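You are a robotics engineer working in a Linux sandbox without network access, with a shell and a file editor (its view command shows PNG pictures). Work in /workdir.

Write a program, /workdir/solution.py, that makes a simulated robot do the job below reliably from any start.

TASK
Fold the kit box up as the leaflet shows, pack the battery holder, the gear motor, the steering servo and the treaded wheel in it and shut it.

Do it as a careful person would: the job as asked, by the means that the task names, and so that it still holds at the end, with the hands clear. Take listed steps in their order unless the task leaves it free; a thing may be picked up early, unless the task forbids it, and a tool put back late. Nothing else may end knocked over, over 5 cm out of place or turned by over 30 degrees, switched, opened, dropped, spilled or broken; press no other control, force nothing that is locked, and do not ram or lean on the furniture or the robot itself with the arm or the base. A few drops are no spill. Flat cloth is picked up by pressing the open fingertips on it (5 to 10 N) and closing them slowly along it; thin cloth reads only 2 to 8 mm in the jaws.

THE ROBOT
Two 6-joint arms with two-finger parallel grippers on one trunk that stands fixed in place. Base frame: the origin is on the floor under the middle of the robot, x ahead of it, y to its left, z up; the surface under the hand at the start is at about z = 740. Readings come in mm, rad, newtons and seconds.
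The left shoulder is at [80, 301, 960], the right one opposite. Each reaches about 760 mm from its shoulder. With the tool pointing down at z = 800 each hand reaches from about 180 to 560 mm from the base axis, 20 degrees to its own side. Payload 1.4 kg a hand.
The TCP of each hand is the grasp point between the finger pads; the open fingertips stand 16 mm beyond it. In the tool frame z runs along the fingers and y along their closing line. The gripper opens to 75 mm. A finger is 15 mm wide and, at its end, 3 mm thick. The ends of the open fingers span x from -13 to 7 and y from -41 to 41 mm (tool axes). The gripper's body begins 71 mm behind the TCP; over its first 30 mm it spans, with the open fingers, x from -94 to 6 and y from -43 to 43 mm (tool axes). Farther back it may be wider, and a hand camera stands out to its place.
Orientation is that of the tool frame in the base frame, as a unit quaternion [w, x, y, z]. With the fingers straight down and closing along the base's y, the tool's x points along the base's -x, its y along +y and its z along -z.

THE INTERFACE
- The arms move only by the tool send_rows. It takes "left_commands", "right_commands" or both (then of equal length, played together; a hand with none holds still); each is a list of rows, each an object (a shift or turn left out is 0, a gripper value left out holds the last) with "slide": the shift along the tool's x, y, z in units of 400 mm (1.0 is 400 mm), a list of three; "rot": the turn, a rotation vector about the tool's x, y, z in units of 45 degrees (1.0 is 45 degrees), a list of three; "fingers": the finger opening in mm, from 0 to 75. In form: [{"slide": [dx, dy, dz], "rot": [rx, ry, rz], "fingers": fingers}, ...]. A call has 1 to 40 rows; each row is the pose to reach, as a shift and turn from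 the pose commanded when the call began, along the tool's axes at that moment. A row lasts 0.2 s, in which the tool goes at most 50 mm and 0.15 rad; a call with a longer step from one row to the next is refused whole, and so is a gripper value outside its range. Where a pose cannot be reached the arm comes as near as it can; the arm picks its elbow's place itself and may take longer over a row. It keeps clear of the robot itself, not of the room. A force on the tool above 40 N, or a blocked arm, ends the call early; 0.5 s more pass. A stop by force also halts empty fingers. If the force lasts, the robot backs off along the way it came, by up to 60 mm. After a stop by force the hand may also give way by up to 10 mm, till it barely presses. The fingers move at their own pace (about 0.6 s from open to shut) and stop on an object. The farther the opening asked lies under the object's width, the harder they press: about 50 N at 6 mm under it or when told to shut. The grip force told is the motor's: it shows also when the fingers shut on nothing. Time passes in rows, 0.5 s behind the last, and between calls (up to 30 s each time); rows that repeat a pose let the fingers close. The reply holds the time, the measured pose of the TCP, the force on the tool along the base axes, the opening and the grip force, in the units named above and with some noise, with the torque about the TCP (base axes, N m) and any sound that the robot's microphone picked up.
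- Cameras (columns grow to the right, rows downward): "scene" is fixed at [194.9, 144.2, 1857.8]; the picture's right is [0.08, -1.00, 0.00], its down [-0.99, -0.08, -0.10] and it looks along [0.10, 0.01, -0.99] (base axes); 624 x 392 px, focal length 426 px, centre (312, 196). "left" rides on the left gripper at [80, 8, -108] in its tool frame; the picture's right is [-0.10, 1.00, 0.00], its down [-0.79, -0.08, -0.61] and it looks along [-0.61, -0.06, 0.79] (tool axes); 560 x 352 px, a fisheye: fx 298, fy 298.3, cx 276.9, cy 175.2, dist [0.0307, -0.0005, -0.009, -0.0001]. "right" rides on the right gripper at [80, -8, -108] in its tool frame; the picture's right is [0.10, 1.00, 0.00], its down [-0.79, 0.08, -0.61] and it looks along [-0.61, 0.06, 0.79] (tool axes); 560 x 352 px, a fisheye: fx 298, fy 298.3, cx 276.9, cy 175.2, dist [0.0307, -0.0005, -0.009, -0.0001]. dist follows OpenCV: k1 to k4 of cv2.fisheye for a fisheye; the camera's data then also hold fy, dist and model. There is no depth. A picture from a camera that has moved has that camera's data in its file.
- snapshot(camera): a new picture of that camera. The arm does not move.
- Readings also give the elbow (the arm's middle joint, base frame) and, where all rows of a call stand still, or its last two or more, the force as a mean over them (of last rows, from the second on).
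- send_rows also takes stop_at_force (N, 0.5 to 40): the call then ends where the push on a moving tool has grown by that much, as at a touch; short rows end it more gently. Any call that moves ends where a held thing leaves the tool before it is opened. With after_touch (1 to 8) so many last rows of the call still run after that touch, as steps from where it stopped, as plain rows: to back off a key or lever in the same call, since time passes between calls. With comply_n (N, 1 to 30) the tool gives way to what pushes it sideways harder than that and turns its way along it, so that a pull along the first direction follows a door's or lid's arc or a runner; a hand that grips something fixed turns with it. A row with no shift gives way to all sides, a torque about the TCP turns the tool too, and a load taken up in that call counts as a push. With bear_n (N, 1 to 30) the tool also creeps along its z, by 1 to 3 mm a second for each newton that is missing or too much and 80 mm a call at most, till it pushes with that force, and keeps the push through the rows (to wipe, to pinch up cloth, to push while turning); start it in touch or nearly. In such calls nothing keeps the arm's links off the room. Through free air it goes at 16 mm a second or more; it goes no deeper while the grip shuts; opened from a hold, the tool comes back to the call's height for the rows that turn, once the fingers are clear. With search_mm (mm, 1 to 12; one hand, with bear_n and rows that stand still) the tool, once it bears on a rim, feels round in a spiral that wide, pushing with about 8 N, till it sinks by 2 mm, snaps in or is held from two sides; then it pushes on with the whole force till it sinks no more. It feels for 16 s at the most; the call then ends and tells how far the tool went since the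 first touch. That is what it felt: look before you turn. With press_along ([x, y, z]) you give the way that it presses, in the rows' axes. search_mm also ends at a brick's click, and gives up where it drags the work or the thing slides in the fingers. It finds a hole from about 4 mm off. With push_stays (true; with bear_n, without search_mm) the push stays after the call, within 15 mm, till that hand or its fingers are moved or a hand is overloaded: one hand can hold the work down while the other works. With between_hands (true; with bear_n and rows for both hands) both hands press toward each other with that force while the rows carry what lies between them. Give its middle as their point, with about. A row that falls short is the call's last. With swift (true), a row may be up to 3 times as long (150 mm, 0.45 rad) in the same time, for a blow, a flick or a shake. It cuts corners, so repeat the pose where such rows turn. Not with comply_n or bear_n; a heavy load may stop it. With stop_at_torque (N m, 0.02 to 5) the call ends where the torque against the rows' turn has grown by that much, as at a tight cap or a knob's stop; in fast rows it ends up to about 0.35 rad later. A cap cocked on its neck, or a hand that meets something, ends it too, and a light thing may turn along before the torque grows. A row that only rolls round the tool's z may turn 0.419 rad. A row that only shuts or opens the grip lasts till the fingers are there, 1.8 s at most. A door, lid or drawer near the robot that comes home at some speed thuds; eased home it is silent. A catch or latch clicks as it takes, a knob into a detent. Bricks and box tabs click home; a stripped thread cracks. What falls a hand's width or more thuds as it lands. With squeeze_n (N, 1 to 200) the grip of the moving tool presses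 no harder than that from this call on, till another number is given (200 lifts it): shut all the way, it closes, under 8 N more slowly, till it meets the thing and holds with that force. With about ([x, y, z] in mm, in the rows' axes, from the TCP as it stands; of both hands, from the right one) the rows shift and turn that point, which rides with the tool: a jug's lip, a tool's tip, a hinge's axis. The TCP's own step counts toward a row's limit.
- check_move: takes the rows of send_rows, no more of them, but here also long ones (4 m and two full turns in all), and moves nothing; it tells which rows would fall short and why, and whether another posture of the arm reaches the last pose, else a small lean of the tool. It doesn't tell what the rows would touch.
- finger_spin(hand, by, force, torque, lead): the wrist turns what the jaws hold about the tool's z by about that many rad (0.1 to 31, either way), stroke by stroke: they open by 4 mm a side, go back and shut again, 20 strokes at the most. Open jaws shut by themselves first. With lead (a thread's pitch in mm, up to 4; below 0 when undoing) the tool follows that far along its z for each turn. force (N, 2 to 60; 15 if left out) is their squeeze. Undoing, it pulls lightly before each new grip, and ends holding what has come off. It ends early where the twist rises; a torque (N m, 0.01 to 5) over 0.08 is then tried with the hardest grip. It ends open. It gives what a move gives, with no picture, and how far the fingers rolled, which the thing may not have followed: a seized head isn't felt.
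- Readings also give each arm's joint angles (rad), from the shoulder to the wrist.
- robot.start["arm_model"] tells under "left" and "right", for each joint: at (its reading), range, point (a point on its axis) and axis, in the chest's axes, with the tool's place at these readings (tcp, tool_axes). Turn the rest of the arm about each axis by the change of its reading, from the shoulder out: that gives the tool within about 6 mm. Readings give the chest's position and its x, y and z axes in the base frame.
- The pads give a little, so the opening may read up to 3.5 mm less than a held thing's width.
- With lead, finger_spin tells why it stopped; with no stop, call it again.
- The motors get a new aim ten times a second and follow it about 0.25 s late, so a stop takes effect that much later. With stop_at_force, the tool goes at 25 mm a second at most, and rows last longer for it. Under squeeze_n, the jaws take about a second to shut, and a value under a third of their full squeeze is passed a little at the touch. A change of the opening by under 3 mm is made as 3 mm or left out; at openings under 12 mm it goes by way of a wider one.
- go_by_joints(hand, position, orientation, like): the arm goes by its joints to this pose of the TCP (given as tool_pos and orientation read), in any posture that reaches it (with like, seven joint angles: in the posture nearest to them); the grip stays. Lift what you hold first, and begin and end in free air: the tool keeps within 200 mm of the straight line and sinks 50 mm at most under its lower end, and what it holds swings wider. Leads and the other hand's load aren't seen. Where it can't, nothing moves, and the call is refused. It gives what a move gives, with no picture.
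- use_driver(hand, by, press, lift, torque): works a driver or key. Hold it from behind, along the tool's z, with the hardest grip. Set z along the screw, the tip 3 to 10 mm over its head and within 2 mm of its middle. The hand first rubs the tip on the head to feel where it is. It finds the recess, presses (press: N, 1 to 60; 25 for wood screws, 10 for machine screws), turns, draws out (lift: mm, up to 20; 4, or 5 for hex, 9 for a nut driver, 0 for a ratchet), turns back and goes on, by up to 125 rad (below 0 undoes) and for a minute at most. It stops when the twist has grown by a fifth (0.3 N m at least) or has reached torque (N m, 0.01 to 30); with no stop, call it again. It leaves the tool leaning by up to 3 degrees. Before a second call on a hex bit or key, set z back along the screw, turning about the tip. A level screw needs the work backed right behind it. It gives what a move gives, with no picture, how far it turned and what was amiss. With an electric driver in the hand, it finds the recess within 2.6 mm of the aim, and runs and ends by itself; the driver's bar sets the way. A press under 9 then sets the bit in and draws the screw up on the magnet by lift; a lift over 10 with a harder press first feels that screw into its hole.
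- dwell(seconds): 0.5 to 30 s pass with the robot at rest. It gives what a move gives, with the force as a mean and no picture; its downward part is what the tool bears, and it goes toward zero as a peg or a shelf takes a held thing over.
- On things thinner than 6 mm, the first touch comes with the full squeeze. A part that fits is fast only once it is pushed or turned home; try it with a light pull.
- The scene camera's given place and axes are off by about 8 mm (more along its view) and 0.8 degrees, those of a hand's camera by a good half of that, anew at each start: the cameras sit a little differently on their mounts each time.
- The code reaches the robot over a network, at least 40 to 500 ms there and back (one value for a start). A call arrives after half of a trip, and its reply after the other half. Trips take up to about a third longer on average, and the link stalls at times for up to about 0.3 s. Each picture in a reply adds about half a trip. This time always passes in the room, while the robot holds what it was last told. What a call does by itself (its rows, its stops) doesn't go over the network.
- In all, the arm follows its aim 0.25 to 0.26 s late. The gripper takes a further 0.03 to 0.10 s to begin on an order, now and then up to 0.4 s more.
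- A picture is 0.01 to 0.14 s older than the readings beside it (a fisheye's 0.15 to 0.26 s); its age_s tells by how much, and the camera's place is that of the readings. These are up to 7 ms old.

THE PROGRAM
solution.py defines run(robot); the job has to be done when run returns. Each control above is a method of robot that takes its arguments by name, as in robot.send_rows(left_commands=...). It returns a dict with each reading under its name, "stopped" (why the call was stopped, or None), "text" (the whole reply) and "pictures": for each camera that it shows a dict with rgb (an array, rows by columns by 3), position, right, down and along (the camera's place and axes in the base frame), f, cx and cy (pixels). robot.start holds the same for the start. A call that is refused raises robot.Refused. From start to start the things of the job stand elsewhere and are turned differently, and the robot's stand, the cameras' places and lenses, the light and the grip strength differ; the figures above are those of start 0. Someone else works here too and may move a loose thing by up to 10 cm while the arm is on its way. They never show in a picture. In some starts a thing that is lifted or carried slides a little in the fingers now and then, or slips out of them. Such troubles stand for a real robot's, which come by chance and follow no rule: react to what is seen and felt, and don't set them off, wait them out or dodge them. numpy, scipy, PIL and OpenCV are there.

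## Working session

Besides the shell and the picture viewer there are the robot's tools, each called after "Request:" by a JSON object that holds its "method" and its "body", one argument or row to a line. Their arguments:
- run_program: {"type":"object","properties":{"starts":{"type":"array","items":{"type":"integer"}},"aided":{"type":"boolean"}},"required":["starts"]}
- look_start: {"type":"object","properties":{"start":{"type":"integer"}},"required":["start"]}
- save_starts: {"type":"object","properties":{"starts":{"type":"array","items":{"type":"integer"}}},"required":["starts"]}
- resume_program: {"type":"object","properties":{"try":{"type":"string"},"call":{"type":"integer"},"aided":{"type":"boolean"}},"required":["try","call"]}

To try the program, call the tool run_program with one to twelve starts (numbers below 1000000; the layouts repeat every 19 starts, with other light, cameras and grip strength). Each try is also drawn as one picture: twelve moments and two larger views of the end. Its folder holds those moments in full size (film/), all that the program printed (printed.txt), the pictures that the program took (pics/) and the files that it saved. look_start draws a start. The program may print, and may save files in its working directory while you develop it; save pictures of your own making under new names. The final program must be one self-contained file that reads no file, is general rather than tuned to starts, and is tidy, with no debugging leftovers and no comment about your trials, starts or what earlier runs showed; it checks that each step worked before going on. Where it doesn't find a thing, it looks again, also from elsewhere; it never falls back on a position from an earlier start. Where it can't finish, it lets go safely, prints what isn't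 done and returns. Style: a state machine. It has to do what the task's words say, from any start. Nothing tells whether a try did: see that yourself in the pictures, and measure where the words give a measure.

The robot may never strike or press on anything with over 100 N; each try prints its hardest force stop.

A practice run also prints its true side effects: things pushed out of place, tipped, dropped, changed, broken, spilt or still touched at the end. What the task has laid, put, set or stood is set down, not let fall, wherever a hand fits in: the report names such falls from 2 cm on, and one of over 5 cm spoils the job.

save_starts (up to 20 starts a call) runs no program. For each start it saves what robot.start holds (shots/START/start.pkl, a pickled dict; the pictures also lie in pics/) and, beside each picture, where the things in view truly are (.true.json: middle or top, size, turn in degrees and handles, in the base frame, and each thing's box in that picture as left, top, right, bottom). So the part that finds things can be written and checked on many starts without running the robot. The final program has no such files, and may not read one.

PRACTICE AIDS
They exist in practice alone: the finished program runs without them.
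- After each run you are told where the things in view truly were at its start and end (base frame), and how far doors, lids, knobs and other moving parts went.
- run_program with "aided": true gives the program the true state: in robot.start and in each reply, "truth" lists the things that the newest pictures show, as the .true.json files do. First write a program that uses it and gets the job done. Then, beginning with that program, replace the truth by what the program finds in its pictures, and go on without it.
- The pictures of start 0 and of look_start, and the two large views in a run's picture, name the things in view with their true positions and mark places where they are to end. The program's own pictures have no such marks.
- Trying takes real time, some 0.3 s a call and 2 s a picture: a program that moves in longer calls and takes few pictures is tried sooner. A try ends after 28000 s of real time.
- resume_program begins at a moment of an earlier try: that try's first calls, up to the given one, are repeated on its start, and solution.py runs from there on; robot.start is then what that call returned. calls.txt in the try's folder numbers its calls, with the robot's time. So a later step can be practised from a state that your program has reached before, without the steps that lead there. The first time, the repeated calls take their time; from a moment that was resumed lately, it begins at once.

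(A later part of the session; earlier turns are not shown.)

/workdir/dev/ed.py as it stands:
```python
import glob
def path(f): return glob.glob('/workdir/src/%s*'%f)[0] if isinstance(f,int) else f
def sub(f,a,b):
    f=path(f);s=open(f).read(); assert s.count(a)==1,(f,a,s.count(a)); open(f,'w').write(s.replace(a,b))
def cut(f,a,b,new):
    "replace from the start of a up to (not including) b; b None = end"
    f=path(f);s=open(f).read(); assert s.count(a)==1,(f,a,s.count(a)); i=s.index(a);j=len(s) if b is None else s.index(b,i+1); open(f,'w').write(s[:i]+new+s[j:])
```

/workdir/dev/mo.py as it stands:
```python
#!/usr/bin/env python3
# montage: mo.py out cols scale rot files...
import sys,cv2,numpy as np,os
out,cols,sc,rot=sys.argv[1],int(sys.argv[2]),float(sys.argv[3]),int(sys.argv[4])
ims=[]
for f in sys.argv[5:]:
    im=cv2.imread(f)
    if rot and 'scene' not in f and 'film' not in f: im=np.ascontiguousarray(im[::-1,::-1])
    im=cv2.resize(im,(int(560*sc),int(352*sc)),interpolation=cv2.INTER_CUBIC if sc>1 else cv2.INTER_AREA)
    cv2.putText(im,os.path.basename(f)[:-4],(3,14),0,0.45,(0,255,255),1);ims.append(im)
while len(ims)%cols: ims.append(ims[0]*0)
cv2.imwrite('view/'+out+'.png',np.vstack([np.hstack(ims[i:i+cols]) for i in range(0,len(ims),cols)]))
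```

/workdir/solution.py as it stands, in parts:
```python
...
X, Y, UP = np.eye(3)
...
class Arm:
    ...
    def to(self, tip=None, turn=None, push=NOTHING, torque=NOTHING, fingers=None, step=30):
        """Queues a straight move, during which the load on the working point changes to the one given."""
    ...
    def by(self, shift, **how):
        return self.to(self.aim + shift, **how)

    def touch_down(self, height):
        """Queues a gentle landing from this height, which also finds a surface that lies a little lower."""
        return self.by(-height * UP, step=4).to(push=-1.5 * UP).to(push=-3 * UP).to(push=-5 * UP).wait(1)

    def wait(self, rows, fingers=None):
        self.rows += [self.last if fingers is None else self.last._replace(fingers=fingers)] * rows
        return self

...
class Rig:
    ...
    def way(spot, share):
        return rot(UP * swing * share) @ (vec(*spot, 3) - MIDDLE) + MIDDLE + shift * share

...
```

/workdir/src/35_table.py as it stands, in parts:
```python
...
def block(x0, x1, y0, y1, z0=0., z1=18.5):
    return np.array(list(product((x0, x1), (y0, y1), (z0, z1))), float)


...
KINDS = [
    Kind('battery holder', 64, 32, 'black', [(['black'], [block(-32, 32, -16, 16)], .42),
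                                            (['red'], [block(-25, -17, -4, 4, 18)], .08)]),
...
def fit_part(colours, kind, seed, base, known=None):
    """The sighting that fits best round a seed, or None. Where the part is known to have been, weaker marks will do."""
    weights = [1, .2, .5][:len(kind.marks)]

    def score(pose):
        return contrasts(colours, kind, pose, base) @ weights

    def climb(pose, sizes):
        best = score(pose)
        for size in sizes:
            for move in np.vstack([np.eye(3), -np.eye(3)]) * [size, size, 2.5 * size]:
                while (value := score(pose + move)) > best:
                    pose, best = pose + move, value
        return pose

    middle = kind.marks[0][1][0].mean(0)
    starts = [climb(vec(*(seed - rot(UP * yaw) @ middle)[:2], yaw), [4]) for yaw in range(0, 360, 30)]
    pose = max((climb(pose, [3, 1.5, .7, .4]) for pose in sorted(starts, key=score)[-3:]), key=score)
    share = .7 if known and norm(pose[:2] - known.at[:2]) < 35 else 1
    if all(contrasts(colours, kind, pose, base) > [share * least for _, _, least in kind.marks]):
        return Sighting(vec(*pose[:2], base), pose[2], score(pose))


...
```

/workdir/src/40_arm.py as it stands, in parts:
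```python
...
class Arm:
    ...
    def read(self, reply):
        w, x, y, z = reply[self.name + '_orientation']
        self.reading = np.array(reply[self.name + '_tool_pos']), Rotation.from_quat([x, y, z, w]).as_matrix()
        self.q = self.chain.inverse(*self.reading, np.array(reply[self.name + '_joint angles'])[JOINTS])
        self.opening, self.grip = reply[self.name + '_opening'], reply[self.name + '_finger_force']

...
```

View /workdir/view/b.png

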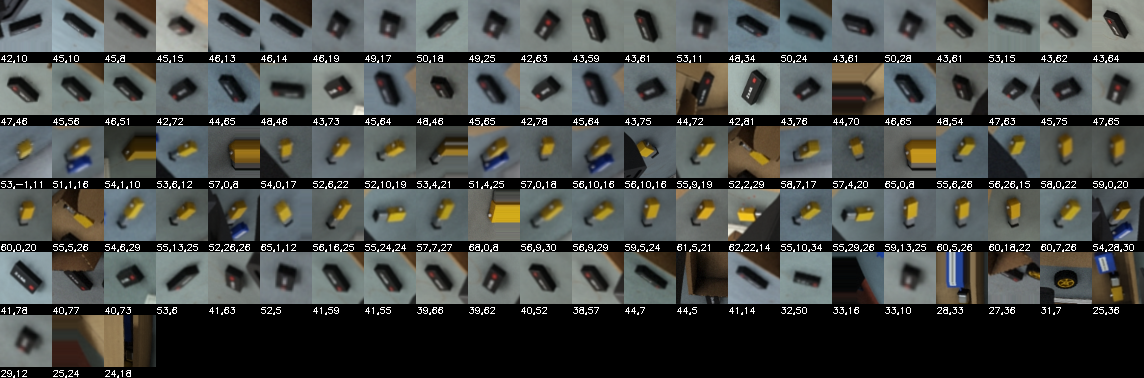

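```bash
cd /workdir && export OMP_NUM_THREADS=1 OPENBLAS_NUM_THREADS=1 && python3 - <<'E'
exec(open('dev/ed.py').read())
sub(35,"[block(-32, 32, -16, 16)], .42)","[block(-32, 32, -16, 16)], .36)")
sub(35,"share = .7 if","share = .75 if")
E
head -c 600 runs/111_start114/calls.txt; echo; for s in 114 115; do grep -n -i "force\|block" runs/111_start$s/calls.txt | head -3 | cut -c1-250; ls runs/111_start$s/pics/*.png | sed 's/.*\///; s/.png//; s/ight//; s/eft//' | head -60 | tr '\n' ' '; echo; done; cat src/45_place.py
```

```text
1 3.2 s send_rows
2 4.8 s send_rows
3 7.4 s send_rows
4 7.5 s snapshot
5 9.4 s send_rows
6 9.5 s snapshot
7 12.0 s send_rows
8 12.1 s snapshot
9 13.9 s send_rows
10 14.0 s snapshot
11 16.7 s send_rows
12 16.8 s snapshot
13 18.6 s send_rows
14 18.7 s snapshot
15 21.2 s send_rows
16 21.3 s snapshot
17 23.1 s send_rows
18 23.2 s snapshot
19 44.2 s send_rows
20 44.2 s snapshot
21 46.0 s send_rows
22 47.4 s send_rows
23 48.2 s go_by_joints
24 49.8 s send_rows
25 51.8 s send_rows
26 58.3 s send_rows
27 59.3 s send_rows
28 60.9 s send_rows
29 62.1 s send_rows
30 63.5 s send_rows
31 67.2 s send_rows
3
000_l 000_r 000_scene 005_l 007_l 009_l 012_l 014_r 016_r 019_r 021_r 024_r 039_r 042_r 057_l 060_r 064_r 066_l 068_r 093_l 095_l 097_l 099_l 102_r 104_r 106_r 108_r 111_l 113_r 117_r 121_r 130_r 140_r 150_r 161_r 163_r 175_r 185_r 194_r 204_r 207_r 216_r 224_r 229_r 239_r 252_r 265_r 289_r 304_r 308_r 318_r 331_r 333_l 335_r 338_r 341_l 350_l 358_l 360_l 369_l 
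000_l 000_r 000_scene 005_l 007_l 010_l 012_l 014_r 017_r 019_r 021_r 026_r 028_r 041_l 047_l 063_r 076_l 079_r 083_r 085_l 087_r 091_r 094_l 096_r 120_l 122_l 124_l 126_l 128_r 131_r 133_r 135_r 138_l 140_l 150_l 152_r 156_r 160_r 169_r 178_r 189_r 199_r 201_r 213_r 222_r 231_r 241_r 243_r 255_r 260_r 270_r 282_r 296_r 318_r 334_r 339_r 348_r 360_r 363_l 365_r 
# ---------------------------------------------------------------- placing the box

def hold_down(arm, at, turn, press, bias=NOTHING, fingers=OPEN):
    """Sets the open fingers on flat card and leaves them pressing on it."""
    arm.point = FINGERTIPS
    arm.travel(vec(*at, 14), turn, fingers).settle(4).touch_down(11).to(push=bias - press * UP).go()


def lift_off(arm):
    if arm.last.load.any():
        arm.to().by(70 * UP).go()


def drag(rig, goal):
    """Presses the shut fingers of both hands on flat card and slides the box toward a place (x, y, yaw).

    It goes only as far as the hands can in one stroke, and returns the place that it aimed at.
    """
    box = rig.box
    swing = (goal[2] - box.yaw) * box.mirror
    shift = box.from_world(vec(*goal[:2], box.origin[2])) + rot(UP * swing) @ MIDDLE - MIDDLE

    def way(spot, share):
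        return rot(UP * swing * share) @ (vec(*spot, 3) - MIDDLE) + MIDDLE + shift * share

    def hold(arm, spots):
        for tilt, spot in product((0, 20, -15, 35), spots):
            outward = (way(spot, .5) - box.from_world(arm.chain.points[0])) * [1, 1, 0]
            turn = rot(np.cross(outward, UP) / norm(outward) * tilt) @ facing(0)
            if all(arm.reaches(way(spot, share) + UP * z, turn) for share, z in product((0, .5, 1.1), (-10, 75))):
                return spot, turn

    rear, fore = rig.rear, rig.fore
    rear.point = fore.point = FINGERTIPS
    holds = {rear: hold(rear, product((0, 60, -60), (260, 200, 150))), fore: hold(fore, product((-30, -60, 10), (-35, 20)))}
    if not all(holds.values()):
        rig.check(norm(shift) + abs(swing) * 3.5 > 50, 'the hands cannot slide the box')
        return drag(rig, (box.place + goal) / 2)
    for arm, (spot, turn) in holds.items():
        arm.travel(way(spot, 0) + 70 * UP, turn, fingers=OPEN)
        rig.look(arm)
    for arm, (spot, turn) in holds.items():
        arm.wait(5, fingers=0).to(way(spot, 0) + 12 * UP).wait(1).by(-12 * UP, step=4).to(push=-10 * UP)
    rig.play()
    for share in steps(0, 1, 14 / (norm(shift) + abs(swing) * 3.5)):
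        for arm, (spot, turn) in holds.items():
            speed = (way(spot, share) - way(spot, share - .01)) * 100
            ahead = speed / max(norm(speed), 15)
            arm.to(way(spot, share) + 9 * ahead, push=4.3 * ahead - 10 * UP)
        for arm in holds:
            arm.wait(len(arm.other.rows) - len(arm.rows))
    for arm in holds:
        arm.wait(2).to(push=-8 * UP).to().by(70 * UP).wait(1, fingers=OPEN)
    rig.play()
    box.origin[:2], box.yaw = goal[:2], goal[2]
    rig.stirred(12, 3)
    rig.look(fore)
    return goal
```

```bash
cd /workdir && cat b.sh dev/e2.py r.sh q.sh | cut -c1-220; sed -n 58,68p runs/111_start114/calls.txt | tr '\n' ';'; python3 dev/mo.py b 4 0.55 1 runs/111_start114/pics/{060_right,064_right,066_left,068_right}.png runs/111_start115/pics/{087_right,091_right,094_left,096_right}.png
```

```text
# b.sh [run cp]: dev build
cd /workdir; cat src/*.py dev/log.py dev/e2.py > solution.py
if [ -n "$1" ]; then echo "RESUME = '$(cat runs/$1*/cp_$(printf %03d $2).txt)'" >> solution.py; else echo "RESUME = None" >> solution.py; fi
echo "UNTIL = '$UNTIL'; STOP = ${STOP:-STOP}; FIRST = '${FIRST:-work}'" >> solution.py
def main(robot, job):
    state = getattr(job, FIRST) if job else None
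    DEV['job'] = job = job or Job(robot); state = state or job.survey; n = 0; job.steps = STEPS[-len(job.steps):]
    while state:
        try:
            if state == job.work: checkpoint(job, job.steps[0].work.__name__)
            if state == job.work and job.steps[0].work.__name__ == UNTIL: return say('== UNTIL')
            state = state()
        except (Trouble, robot.Refused) as trouble:
            say('!! TROUBLE', job.steps[0].work.__name__, trouble, [f.name for f in traceback.extract_tb(trouble.__traceback__)][2:6], changes())
            job.troubles.append(str(trouble)); state = job.recover; n += 1
            if n >= STOP: snap('t', 'scene', 'left', 'right'); return
    say('== END', len(job.steps), 'left', *[short(k) + '=' + ints(v) for k, v in TRUE.items() if k in ('lid', 'flap', 'back')])
FIRST, STOP = 'work', 4
# r.sh [pattern] [width]: filtered logs of all starts of the last run
cd /workdir; N=${RUN:-$(ls runs | tail -1 | cut -c1-3)}; for d in runs/$N*; do echo "$d"; grep -E "${1:-^!!|^==|station|Error|   !}" $d/out.txt | cut -c1-${2:-170}; done
# q.sh pattern [start]: compact log of the last run from pattern on
d=$(ls -d runs/[0-9]* | tail -1); [ -n "$2" ] && d=$(ls -d runs/*_start$2 | tail -1)
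sed -n "/$1/,\$p" $d/out.txt | grep -v "^#.*park\|^#.*rise\|^#.*lambda" | sed -E 's/ (be.|fe.|top) [0-9~()-]*//g; s/ (holder|motor|servo|wheel)=[0-9,-]*//g' | awk '/take_stock/{l=$0;next}{if(l)print l;l="";print}' | cut 
58 115.9 s go_by_joints;59 116.7 s send_rows;60 117.9 s send_rows;61 118.7 s send_rows;62 119.5 s send_rows;63 120.3 s send_rows;64 121.1 s send_rows;65 121.9 s send_rows;66 122.7 s send_rows;67 123.9 s send_rows;68 124.7 s send_rows;
```

```bash
cd /workdir && sed -n 50,59p runs/111_start114/calls.txt | tr '\n' ';'; echo; sed -n 72,86p runs/111_start115/calls.txt | tr '\n' ';'; echo; grep -n "go_by_joints\|cut short" src/*.py | cut -c1-160; sed -n 378,415p src/40_arm.py; grep -n "go_by_joints" -B14 -A8 src/40_arm.py | head -50
```

```text
50 105.7 s send_rows;51 105.8 s snapshot;52 108.0 s send_rows;53 108.0 s snapshot;54 110.2 s send_rows;55 110.2 s snapshot;56 114.3 s send_rows;57 115.1 s go_by_joints;58 115.9 s go_by_joints;59 116.7 s send_rows;
72 144.1 s send_rows;73 150.2 s send_rows;74 150.3 s snapshot;75 155.2 s send_rows;76 155.3 s snapshot;77 157.2 s send_rows;78 157.3 s snapshot;79 161.3 s send_rows;80 162.1 s go_by_joints;81 162.9 s go_by_joints;82 163.7 s send_rows;83 164.9 s send_rows;84 165.7 s send_rows;85 166.6 s send_rows;86 167.4 s send_rows;
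src/40_arm.py:94:            self.read(robot.go_by_joints(hand=self.name, position=p.tolist(), like=np.insert(self.q, 2, 0).tolist(),
src/40_arm.py:414:                raise Trouble('a move was cut short')
    @property
    def fore(self):
        return self.rear.other

    def send(self, batch):
        commands = {arm.name + '_commands': arm.encode(rows) for arm, rows in batch.items()}
        try:
            return self.robot.send_rows(squeeze_n=min(arm.squeeze for arm in batch), **commands)
        except self.robot.Refused as refusal:
            for arm in batch:
                arm.rows = []
            raise Trouble('a move was refused') from refusal

    def play(self):
        """Sends the queued rows of both arms together."""
        while any(arm.rows for arm in self.arms):
            count = min(40, max(len(arm.rows) for arm in self.arms))
            batch = {arm: (arm.rows + [arm.last] * count)[:count] for arm in self.arms if arm.rows}
            reply = self.send(batch)
            self.heard += reply['text']
            for arm, rows in batch.items():
                arm.rows, arm.sent = arm.rows[count:], rows[-1]
                arm.commanded = arm.chain.forward(arm.sent.command)[:2]
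            for arm in self.arms:
                arm.read(reply)
                if reply['stopped'] or arm.name + ' hand out of reach' in reply['text']:
                    arm.pin(arm.reading)
            if 'left the tool' in (reply['stopped'] or '') and not any(arm.carrying for arm in self.arms):
                # Card that gives way in the fingers reads like a thing that was lost, so the move is taken up again.
                done = np.clip(int(re.search(r'row (\d+)', reply['text'] + ' row 40')[1]), 1, count) - 1
                for arm in self.arms:
                    rows = batch.get(arm, [arm.sent] * count)[done:]
                    arm.rows = arm.bridge(arm.q, rows[0]) + rows[1:] + arm.rows
            elif reply['stopped'] or 'out of reach' in reply['text']:
                for arm in self.arms:
                    arm.halt(arm.q, arm.chain.inverse(*arm.commanded, arm.q))
                raise Trouble('a move was cut short')

80-        self.errors, self.joint_error, self.twist = errors, np.radians(errors[:6]), np.eye(3)
81-        self.shift = errors[6:] - self.chain.jacobian(USUAL_POSTURE)[:3] @ self.joint_error
82-
83-    def read(self, reply):
84-        w, x, y, z = reply[self.name + '_orientation']
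85-        self.reading = np.array(reply[self.name + '_tool_pos']), Rotation.from_quat([x, y, z, w]).as_matrix()
86-        self.q = self.chain.inverse(*self.reading, np.array(reply[self.name + '_joint angles'])[JOINTS])
87-        self.opening, self.grip = reply[self.name + '_opening'], reply[self.name + '_finger_force']
88-
89-    def pin(self, pose):
90-        """Commands a pose outright. Rows count from the pose last commanded, which a stop leaves unknown."""
91-        self.commanded = p, R = pose
92-        robot = self.rig.robot
93-        with suppress(robot.Refused):
94:            self.read(robot.go_by_joints(hand=self.name, position=p.tolist(), like=np.insert(self.q, 2, 0).tolist(),
95-                                         orientation=np.roll(Rotation.from_matrix(R).as_quat(), 1).tolist()))
96-
97-    def halt(self, q, command):
98-        """Drops the queue and takes the arm to stand at these joint readings with no load wanted."""
99-        self.q, self.rows, self.sent = q, [], Row(q, np.zeros(6), command, np.zeros(6), self.sent.fingers)
100-
101-    @property
102-    def other(self):
```

```bash
cd /workdir && grep -n "def touch_down" -A22 src/40_arm.py; grep -n "def settle" -A14 src/40_arm.py; UNTIL=fold_sides sh b.sh
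```

```text
213:    def touch_down(self, height):
214-        """Queues a gentle landing from this height, which also finds a surface that lies a little lower."""
215-        return self.by(-height * UP, step=4).to(push=-1.5 * UP).to(push=-3 * UP).to(push=-5 * UP).wait(1)
216-
217-    def wait(self, rows, fingers=None):
218-        self.rows += [self.last if fingers is None else self.last._replace(fingers=fingers)] * rows
219-        return self
220-
221-    def encode(self, rows):
222-        (p0, R0), poses = self.commanded, [self.chain.forward(row.command)[:2] for row in rows]
223-        return [dict(slide=(R0.T @ (p - p0) / 400).tolist(), rot=(unrot(R0.T @ R) / 45).tolist(),
224-                     fingers=float(np.clip(row.fingers, 0, OPEN))) for row, (p, R) in zip(rows, poses)]
225-
226-    def go(self, squeeze=None):
227-        self.squeeze = squeeze or self.squeeze
228-        self.rig.play()
229-        return self
230-
231-    def sweep(self, goal, fingers):
232-        """Queues a move by the joints, which has to keep the hand and its load clear of the table and the box."""
233-        start, card, pace = self.last.aim, self.box.rim, 18 if self.carrying else 32
234-        for share in steps(0, 1, min(1, pace / (norm(self.balls(goal) - self.balls(start)).max() + 1))):
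235-            q = start + (goal - start) * share
304:    def settle(self, within=1.8):
305-        """Arrives, and goes again while the hand is off to one side."""
306-        for _ in range(3):
307-            goal = self.arrive().sent
308-            if norm((self.tip - self.aim)[:2]) < within:
309-                break
310-            self.sent = goal._replace(aim=self.q)
311-            self.add(goal.aim, goal.load, goal.fingers)
312-        return self
313-
314-    def creep(self, tip, way):
315-        """Closes in on a place in ever shorter moves that all go one way, so that no joint has to turn back."""
316-        self.to(tip - 4 * way, step=6).wait(1).go()
317-        for _ in range(4):
318-            if (gap := (tip - self.tip) @ way) > .5:
```

Request:
{"method": "run_program", "body": {
  "starts": [114,115,111],
  "aided": true
}}

```text
start 114: the program ran to its end; ended at 111 s after 53 calls; force stops 0; side effects: none; picture: runs/112_start114/film.png
truly, at the start (base frame, mm): kit box middle [368.0, 117.0, 741.0], turned -30.0 degrees; battery holder middle [573.0, 13.0, 749.0], turned -137.0 degrees; kit box inside top [369.0, 119.0, 743.0], turned -30.0 degrees; gear motor middle [367.0, 531.0, 749.0], turned 68.0 degrees; steering servo middle [587.0, 440.0, 749.0], turned 14.0 degrees; treaded wheel middle [261.0, -211.0, 749.0], turned 151.0 degrees; kit box inner wall middle [287.0, -21.0, 741.0], turned to 0.0 degrees (shut 90.0, open 0.0); kit box wall top middle [301.0, 2.0, 741.0], turned to -0.0 degrees (shut 90.0, open 0.0); kit box front wall middle [315.0, 26.0, 741.0], turned to -0.0 degrees (shut 90.0, open 0.0); kit box left back ear middle [325.0, 264.0, 741.0], turned to 0.0 degrees (shut 90.0, open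 0.0); kit box left front ear middle [218.0, 80.0, 741.0], turned to -0.0 degrees (shut 90.0, open 0.0); kit box left side middle [272.0, 173.0, 741.0], turned to 0.0 degrees (shut 90.0, open 0.0); kit box left lid wing middle [386.0, 349.0, 741.0], turned to 0.0 degrees (shut 90.0, open 0.0); kit box right front ear middle [409.0, -31.0, 741.0], turned to -0.0 degrees (shut 90.0, open 0.0); kit box back wall middle [421.0, 209.0, 741.0], turned to -0.0 degrees (shut 90.0, open 0.0); kit box lid middle [472.0, 296.0, 741.0], turned to 0.0 degrees (shut 90.0, open 0.0)
truly, at the end (base frame, mm): kit box middle [387.0, -168.0, 742.0], turned 2.0 degrees; battery holder middle [508.0, -401.0, 749.0], turned 168.0 degrees; kit box inside top [387.0, -166.0, 743.0], turned 2.0 degrees; gear motor middle [367.0, 531.0, 749.0], turned 68.0 degrees; steering servo middle [587.0, 440.0, 749.0], turned 14.0 degrees; treaded wheel middle [277.0, -403.0, 749.0], turned 95.0 degrees; kit box lid middle [381.0, 38.0, 741.0], turned to 0.0 degrees (shut 90.0, open 0.0); kit box front wall middle [390.0, -274.0, 742.0], turned to 0.0 degrees (shut 90.0, open 0.0); kit box wall top middle [391.0, -301.0, 742.0], turned to 0.0 degrees (shut 90.0, open 0.0); kit box lid flap middle [378.0, 134.0, 742.0], turned to 0.0 degrees (shut 90.0, open 0.0); kit box left lid wing middle [281.0, 38.0, 742.0], turned to 0.1 degrees (shut 90.0, open 0.0); kit box inner wall middle [392.0, -328.0, 742.0], turned to 0.0 degrees (shut 90.0, open 0.0); kit box left front ear middle [280.0, -279.0, 742.0], turned to 0.0 degrees (shut 90.0, open 0.0); kit box right lid wing middle [482.0, 44.0, 742.0], turned to 0.1 degrees (shut 90.0, open 0.0); kit box back wall middle [384.0, -62.0, 742.0], turned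 to -0.0 degrees (shut 90.0, open 0.0); kit box right front ear middle [501.0, -272.0, 742.0], turned to 0.0 degrees (shut 90.0, open 0.0)
truly, parts that move: kit box inner wall turns from 90 (shut) to 0 (open) degrees: 0 at the start, 0 to 0 on the way, 0 at the end; kit box wall top turns from 90 (shut) to 0 (open) degrees: -0 at the start, -0 to -0 on the way, 0 at the end; kit box front wall turns from 90 (shut) to 0 (open) degrees: -0 at the start, -0 to -0 on the way, 0 at the end; kit box left back ear turns from 90 (shut) to 0 (open) degrees: 0 at the start, 0 to 0 on the way, 0 at the end; kit box left front ear turns from 90 (shut) to 0 (open) degrees: -0 at the start, -0 to -0 on the way, 0 at the end; kit box left side turns from 90 (shut) to 0 (open) degrees: 0 at the start, 0 to 0 on the way, 0 at the end; kit box left lid wing turns from 90 (shut) to 0 (open) degrees: 0 at the start, 0 to 0.1 on the way, 0.1 at the end; kit box right front ear turns from 90 (shut) to 0 (open) degrees: -0 at the start, -0 to -0 on the way, 0 at the end

start 115: the program ran to its end; ended at 157 s after 78 calls; force stops 0; side effects: none; picture: runs/112_start115/film.png
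truly, at the start (base frame, mm): kit box middle [306.0, -58.0, 741.0], turned 33.0 degrees; battery holder middle [518.0, -86.0, 749.0], turned -89.0 degrees; kit box inside top [305.0, -56.0, 743.0], turned 33.0 degrees; gear motor middle [324.0, 287.0, 749.0], turned 41.0 degrees; steering servo middle [413.0, 170.0, 749.0], turned 109.0 degrees; treaded wheel middle [225.0, -349.0, 749.0], turned 178.0 degrees; kit box right back ear middle [340.0, 91.0, 741.0], turned to 0.0 degrees (shut 90.0, open 0.0); kit box front wall middle [364.0, -146.0, 741.0], turned to -0.0 degrees (shut 90.0, open 0.0); kit box wall top middle [379.0, -169.0, 741.0], turned to -0.0 degrees (shut 90.0, open 0.0); kit box back wall middle [248.0, 30.0, 741.0], turned to -0.0 degrees (shut 90.0, open 0.0); kit box left side middle [214.0, -119.0, 741.0], turned to 0.0 degrees (shut 90.0, open 0.0); kit box left front ear middle [273.0, -208.0, 741.0], turned to -0.0 degrees (shut 90.0, open 0.0); kit box right lid wing middle [275.0, 172.0, 741.0], turned to 0.0 degrees (shut 90.0, open 0.0); kit box inner wall middle [394.0, -191.0, 741.0], turned to -0.0 degrees (shut 90.0, open 0.0); kit box right side middle [398.0, 3.0, 741.0], turned to 0.0 degrees (shut 90.0, open 0.0); kit box lid middle [192.0, 114.0, 741.0], turned to -0.0 degrees (shut 90.0, open 0.0)
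truly, at the end (base frame, mm): kit box middle [381.0, -170.0, 742.0], turned 1.0 degrees; battery holder middle [487.0, -397.0, 749.0], turned -13.0 degrees; kit box inside top [381.0, -168.0, 743.0], turned 1.0 degrees; gear motor middle [324.0, 287.0, 749.0], turned 41.0 degrees; steering servo middle [355.0, 382.0, 749.0], turned -164.0 degrees; treaded wheel middle [258.0, -400.0, 749.0], turned 170.0 degrees; kit box lid flap middle [373.0, 132.0, 742.0], turned to 0.1 degrees (shut 90.0, open 0.0); kit box lid middle [376.0, 37.0, 741.0], turned to 0.0 degrees (shut 90.0, open 0.0); kit box left side middle [270.0, -173.0, 742.0], turned to 0.1 degrees (shut 90.0, open 0.0); kit box left front ear middle [273.0, -280.0, 742.0], turned to 0.0 degrees (shut 90.0, open 0.0); kit box front wall middle [384.0, -275.0, 742.0], turned to 0.0 degrees (shut 90.0, open 0.0); kit box right lid wing middle [476.0, 42.0, 742.0], turned to 0.1 degrees (shut 90.0, open 0.0); kit box left lid wing middle [275.0, 37.0, 742.0], turned to 0.1 degrees (shut 90.0, open 0.0); kit box wall top middle [384.0, -303.0, 742.0], turned to 0.0 degrees (shut 90.0, open 0.0); kit box inner wall middle [385.0, -330.0, 742.0], turned to 0.0 degrees (shut 90.0, open 0.0); kit box left back ear middle [268.0, -67.0, 742.0], turned to 0.0 degrees (shut 90.0, open 0.0)
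truly, parts that move: kit box right back ear turns from 90 (shut) to 0 (open) degrees: 0 at the start, 0 to 0 on the way, 0 at the end; kit box front wall turns from 90 (shut) to 0 (open) degrees: -0 at the start, -0 to -0 on the way, 0 at the end; kit box wall top turns from 90 (shut) to 0 (open) degrees: -0 at the start, -0 to -0 on the way, 0 at the end; kit box back wall turns from 90 (shut) to 0 (open) degrees: -0 at the start, -0 to -0 on the way, -0 at the end; kit box left side turns from 90 (shut) to 0 (open) degrees: 0 at the start, 0 to 0.1 on the way, 0.1 at the end; kit box left front ear turns from 90 (shut) to 0 (open) degrees: -0 at the start, -0 to -0 on the way, 0 at the end; kit box right lid wing turns from 90 (shut) to 0 (open) degrees: 0 at the start, 0 to 0.1 on the way, 0.1 at the end; kit box inner wall turns from 90 (shut) to 0 (open) degrees: -0 at the start, -0 to -0 on the way, 0 at the end

start 111: the program ran to its end; ended at 114 s after 60 calls; force stops 0; side effects: none; picture: runs/112_start111/film.png
truly, at the start (base frame, mm): kit box middle [412.0, -56.0, 741.0], turned -3.0 degrees; battery holder middle [567.0, -41.0, 751.0], turned -25.0 degrees; kit box inside top [412.0, -55.0, 743.0], turned -3.0 degrees; gear motor middle [350.0, 334.0, 749.0], turned -133.0 degrees; steering servo middle [577.0, 83.0, 749.0], turned 57.0 degrees; treaded wheel middle [495.0, -430.0, 749.0], turned 10.0 degrees; kit box left front ear middle [295.0, -157.0, 741.0], turned to -0.0 degrees (shut 90.0, open 0.0); kit box left side middle [301.0, -50.0, 741.0], turned to 0.0 degrees (shut 90.0, open 0.0); kit box front wall middle [405.0, -162.0, 742.0], turned to -0.0 degrees (shut 90.0, open 0.0); kit box wall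 top middle [404.0, -189.0, 742.0], turned to -0.0 degrees (shut 90.0, open 0.0); kit box inner wall middle [402.0, -216.0, 742.0], turned to -0.0 degrees (shut 90.0, open 0.0); kit box left back ear middle [308.0, 55.0, 741.0], turned to 0.0 degrees (shut 90.0, open 0.0); kit box left lid wing middle [324.0, 159.0, 741.0], turned to 0.0 degrees (shut 90.0, open 0.0); kit box right front ear middle [516.0, -170.0, 742.0], turned to 0.0 degrees (shut 90.0, open 0.0); kit box back wall middle [418.0, 49.0, 741.0], turned to 0.0 degrees (shut 90.0, open 0.0); kit box right side middle [522.0, -63.0, 741.0], turned to -0.0 degrees (shut 90.0, open 0.0)
truly, at the end (base frame, mm): kit box middle [385.0, -161.0, 742.0], turned 3.0 degrees; battery holder middle [545.0, -363.0, 749.0], turned -6.0 degrees; kit box inside top [385.0, -159.0, 743.0], turned 3.0 degrees; gear motor middle [350.0, 334.0, 749.0], turned -133.0 degrees; steering servo middle [407.0, -475.0, 749.0], turned -26.0 degrees; treaded wheel middle [495.0, -430.0, 749.0], turned 10.0 degrees; kit box lid middle [373.0, 45.0, 741.0], turned to 0.0 degrees (shut 90.0, open 0.0); kit box front wall middle [392.0, -267.0, 742.0], turned to 0.0 degrees (shut 90.0, open 0.0); kit box lid flap middle [367.0, 141.0, 742.0], turned to 0.0 degrees (shut 90.0, open 0.0); kit box wall top middle [393.0, -294.0, 742.0], turned to 0.0 degrees (shut 90.0, open 0.0); kit box left lid wing middle [273.0, 42.0, 742.0], turned to 0.0 degrees (shut 90.0, open 0.0); kit box left front ear middle [281.0, -275.0, 742.0], turned to 0.0 degrees (shut 90.0, open 0.0); kit box left side middle [275.0, -168.0, 742.0], turned to 0.0 degrees (shut 90.0, open 0.0); kit box inner wall middle [395.0, -321.0, 742.0], turned to 0.0 degrees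 (shut 90.0, open 0.0); kit box right lid wing middle [473.0, 54.0, 742.0], turned to 0.1 degrees (shut 90.0, open 0.0); kit box back wall middle [379.0, -56.0, 742.0], turned to -0.0 degrees (shut 90.0, open 0.0)
truly, parts that move: kit box left front ear turns from 90 (shut) to 0 (open) degrees: -0 at the start, -0 to -0 on the way, 0 at the end; kit box left side turns from 90 (shut) to 0 (open) degrees: 0 at the start, 0 to 0 on the way, 0 at the end; kit box front wall turns from 90 (shut) to 0 (open) degrees: -0 at the start, -0 to -0 on the way, 0 at the end; kit box wall top turns from 90 (shut) to 0 (open) degrees: -0 at the start, -0 to -0 on the way, 0 at the end; kit box inner wall turns from 90 (shut) to 0 (open) degrees: -0 at the start, -0 to -0 on the way, 0 at the end; kit box left back ear turns from 90 (shut) to 0 (open) degrees: 0 at the start, 0 to 0 on the way, 0 at the end; kit box left lid wing turns from 90 (shut) to 0 (open) degrees: 0 at the start, 0 to 0 on the way, 0 at the end; kit box right front ear turns from 90 (shut) to 0 (open) degrees: 0 at the start, 0 to 0 on the way, 0 at the end
```

```bash
cd /workdir && cat src/*.py > solution.py; sh r.sh "drag" 200 | head -30; grep -n "def arrive" -A12 src/40_arm.py; grep -n "def add" -A26 src/40_arm.py
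```

```text
runs/112_start111
#54 l drag 0,260,73 e-1,0,-1 r0,0,0 F2,-1,-1 o75 
L55 l drag 110/1.00/-58 d-1,2,1 r0,0,0 boxerr-3,0,-1
#56 r drag -30,-35,73 e-1,2,0 r0,0,0 F2,2,0 o75 
L57 r drag 243/1.00/-219 d0,-4,-1 r-1,0,0 boxerr-2,1,-1
#58 l drag 0,260,3 e-4,1,-2 r0,1,0 F2,-1,-11 o0/41 
#58 r drag -30,-35,3 e2,-1,-2 r0,-1,-0 F3,0,-11 o0/38 
*59 l drag -64,132,73 e1,1,-1 r1,0,-0 F1,0,1 o75 box=385,-161,742,3,0
#59 r drag -40,-165,73 e2,-1,-1 r-1,0,0 F0,1,1 o75 
L60 r drag 231/1.00/-191 d5,-14,0 r0,0,3 boxerr-3,3,0
runs/112_start114
#40 l drag 0,260,73 e0,1,3 r0,0,-0 F3,2,0 o75 
L41 l drag 112/1.00/-100 d0,-2,-1 r0,0,0 boxerr0,0,-0
#42 r drag -30,-35,73 e-2,2,2 r1,0,0 F0,1,0 o73 
L43 r drag 256/1.00/-215 d3,-4,-3 r0,-1,-0 boxerr1,1,-0
#44 l drag 0,260,3 e-2,0,-3 r0,0,-0 F-1,0,-13 o0/33 
#44 r drag -30,-35,3 e1,-1,-2 r0,-1,-0 F0,-2,-10 o0/38 
*45 l drag -5,81,73 e2,0,1 r0,0,-0 F0,-1,2 o75 box=363,-38,742,-13,0
#45 r drag 93,-199,73 e1,0,-0 r0,0,0 F0,0,1 o75 
L46 r drag 219/1.00/-107 d26,-24,2 r0,-1,6 boxerr-3,-1,1
#47 l drag 0,260,73 e1,1,0 r0,0,-0 F3,-1,0 o75 
L48 l drag 108/1.00/-99 d-3,-4,-0 r0,0,0 boxerr-1,0,1
#49 r drag -30,-35,73 e0,0,-0 r0,0,-0 F1,2,-0 o75 
L50 r drag 251/1.00/-191 d0,-3,1 r0,0,-0 boxerr-1,1,1
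#51 l drag 0,260,3 e-2,0,-2 r0,0,0 F-1,0,-11 o0/35 
#51 r drag -30,-35,3 e1,-1,-1 r0,0,-0 F1,0,-11 o0/39 
*52 l drag -18,96,73 e0,0,-1 r0,0,-0 F0,0,1 o75 box=387,-168,742,2,0
#52 r drag 65,-189,73 e-1,0,-0 r0,0,0 F1,0,1 o75 
L53 r drag 221/1.00/-117 d21,-26,2 r0,0,7 boxerr-1,-3,-0
runs/112_start115
291:    def arrive(self):
292-        """Plays the queue, which ends in free air, and learns from the miss how the joints sag and stick."""
293-        if self.rows:
294-            self.wait(1).go()
295-            if abs(self.sent.aim - self.q).max() > .015:
296-                self.wait(4).go()
297-            if abs(self.sent.aim - self.q).max() > .015 or abs(self.sag).max() > .008:
298-                self.pin(self.commanded)
299-            miss = np.clip(self.sent.aim - self.q, -.01, .01) * (abs(self.sent.lag) > .9)
300-            self.sag = np.clip(self.sag + miss * .25, -.015, .015)
301-            self.friction = np.clip(self.friction + miss * self.sent.lag * .25, 0, .02)
302-        return self
303-
173:    def add(self, aim, load, fingers):
174-        """Queues the command that should bring the joints to these readings under this load."""
175-        last = self.last
176-        p, R = self.chain.forward(aim)[:2]
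177-        lag = np.clip(last.lag + (aim - last.aim) * 4 / FRICTION_LAG, -1, 1)
178-        give = load @ self.chain.jacobian(aim, p + R @ (self.point * [1, self.box.mirror, 1])) / STIFFNESS
179-        command = np.clip(aim + lag * self.friction + self.sag + give, *(self.chain.limits + [.01, -.01]).T)
180-        row = Row(aim, lag, command, load, fingers)
181-        room = self.clearance(row)
182-        if room < 2 * self.rig.caution - 2 and room < self.clearance(last):
183-            raise NoWay('the %s arm would meet something' % self.name)
184-        if self.rig.caution and np.degrees(aim[2]) < (35 if norm(load[:3]) > 14 else 15) + 5 * self.rig.caution:
185-            raise NoWay('the %s arm would be stretched too far' % self.name)
186-        self.rows += self.bridge(last.command, row)
187-
188-    def bridge(self, command, row):
189-        """As many rows as it takes to get from a command to a row. A stretched arm goes slowly, or it would swing."""
190-        (p0, R0), (p1, R1) = self.chain.forward(command)[:2], self.chain.forward(row.command)[:2]
191-        elbow = np.maximum([command[2], row.command[2]], .45)
192-        count = int(max(norm(p1 - p0) / 45, norm(unrot(R1 @ R0.T)) / 7.7, np.ptp(elbow ** -2) * 2.5)) + 1
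193-        return [row._replace(command=command + (row.command - command) * (i + 1) / count) for i in range(count)]
194-
195-    def to(self, tip=None, turn=None, push=NOTHING, torque=NOTHING, fingers=None, step=30):
196-        """Queues a straight move, during which the load on the working point changes to the one given."""
197-        first = self.last
198-        tip0, turn0 = self.pose(first.aim)
199-        shift = NOTHING if tip is None else tip - tip0
```

```bash
cd /workdir && python3 - <<'E'
exec(open('dev/ed.py').read())
sub(45,"arm.wait(5, fingers=0).to(way(spot, 0) + 12 * UP).wait(1).by(-12 * UP, step=4).to(push=-10 * UP)","arm.wait(5, fingers=0).to(way(spot, 0) + 31 * UP, step=20).by(-16 * UP, step=8.5).touch_down(15).to(push=-10 * UP)")
E
cat src/*.py > solution.py; cp solution.py final_113.py; python3 -m pyflakes solution.py 2>&1 | head; awk 'length>130' solution.py | wc -l; python3 -c "import solution"
```

```text
python3.13: No module named pyflakes
0
```

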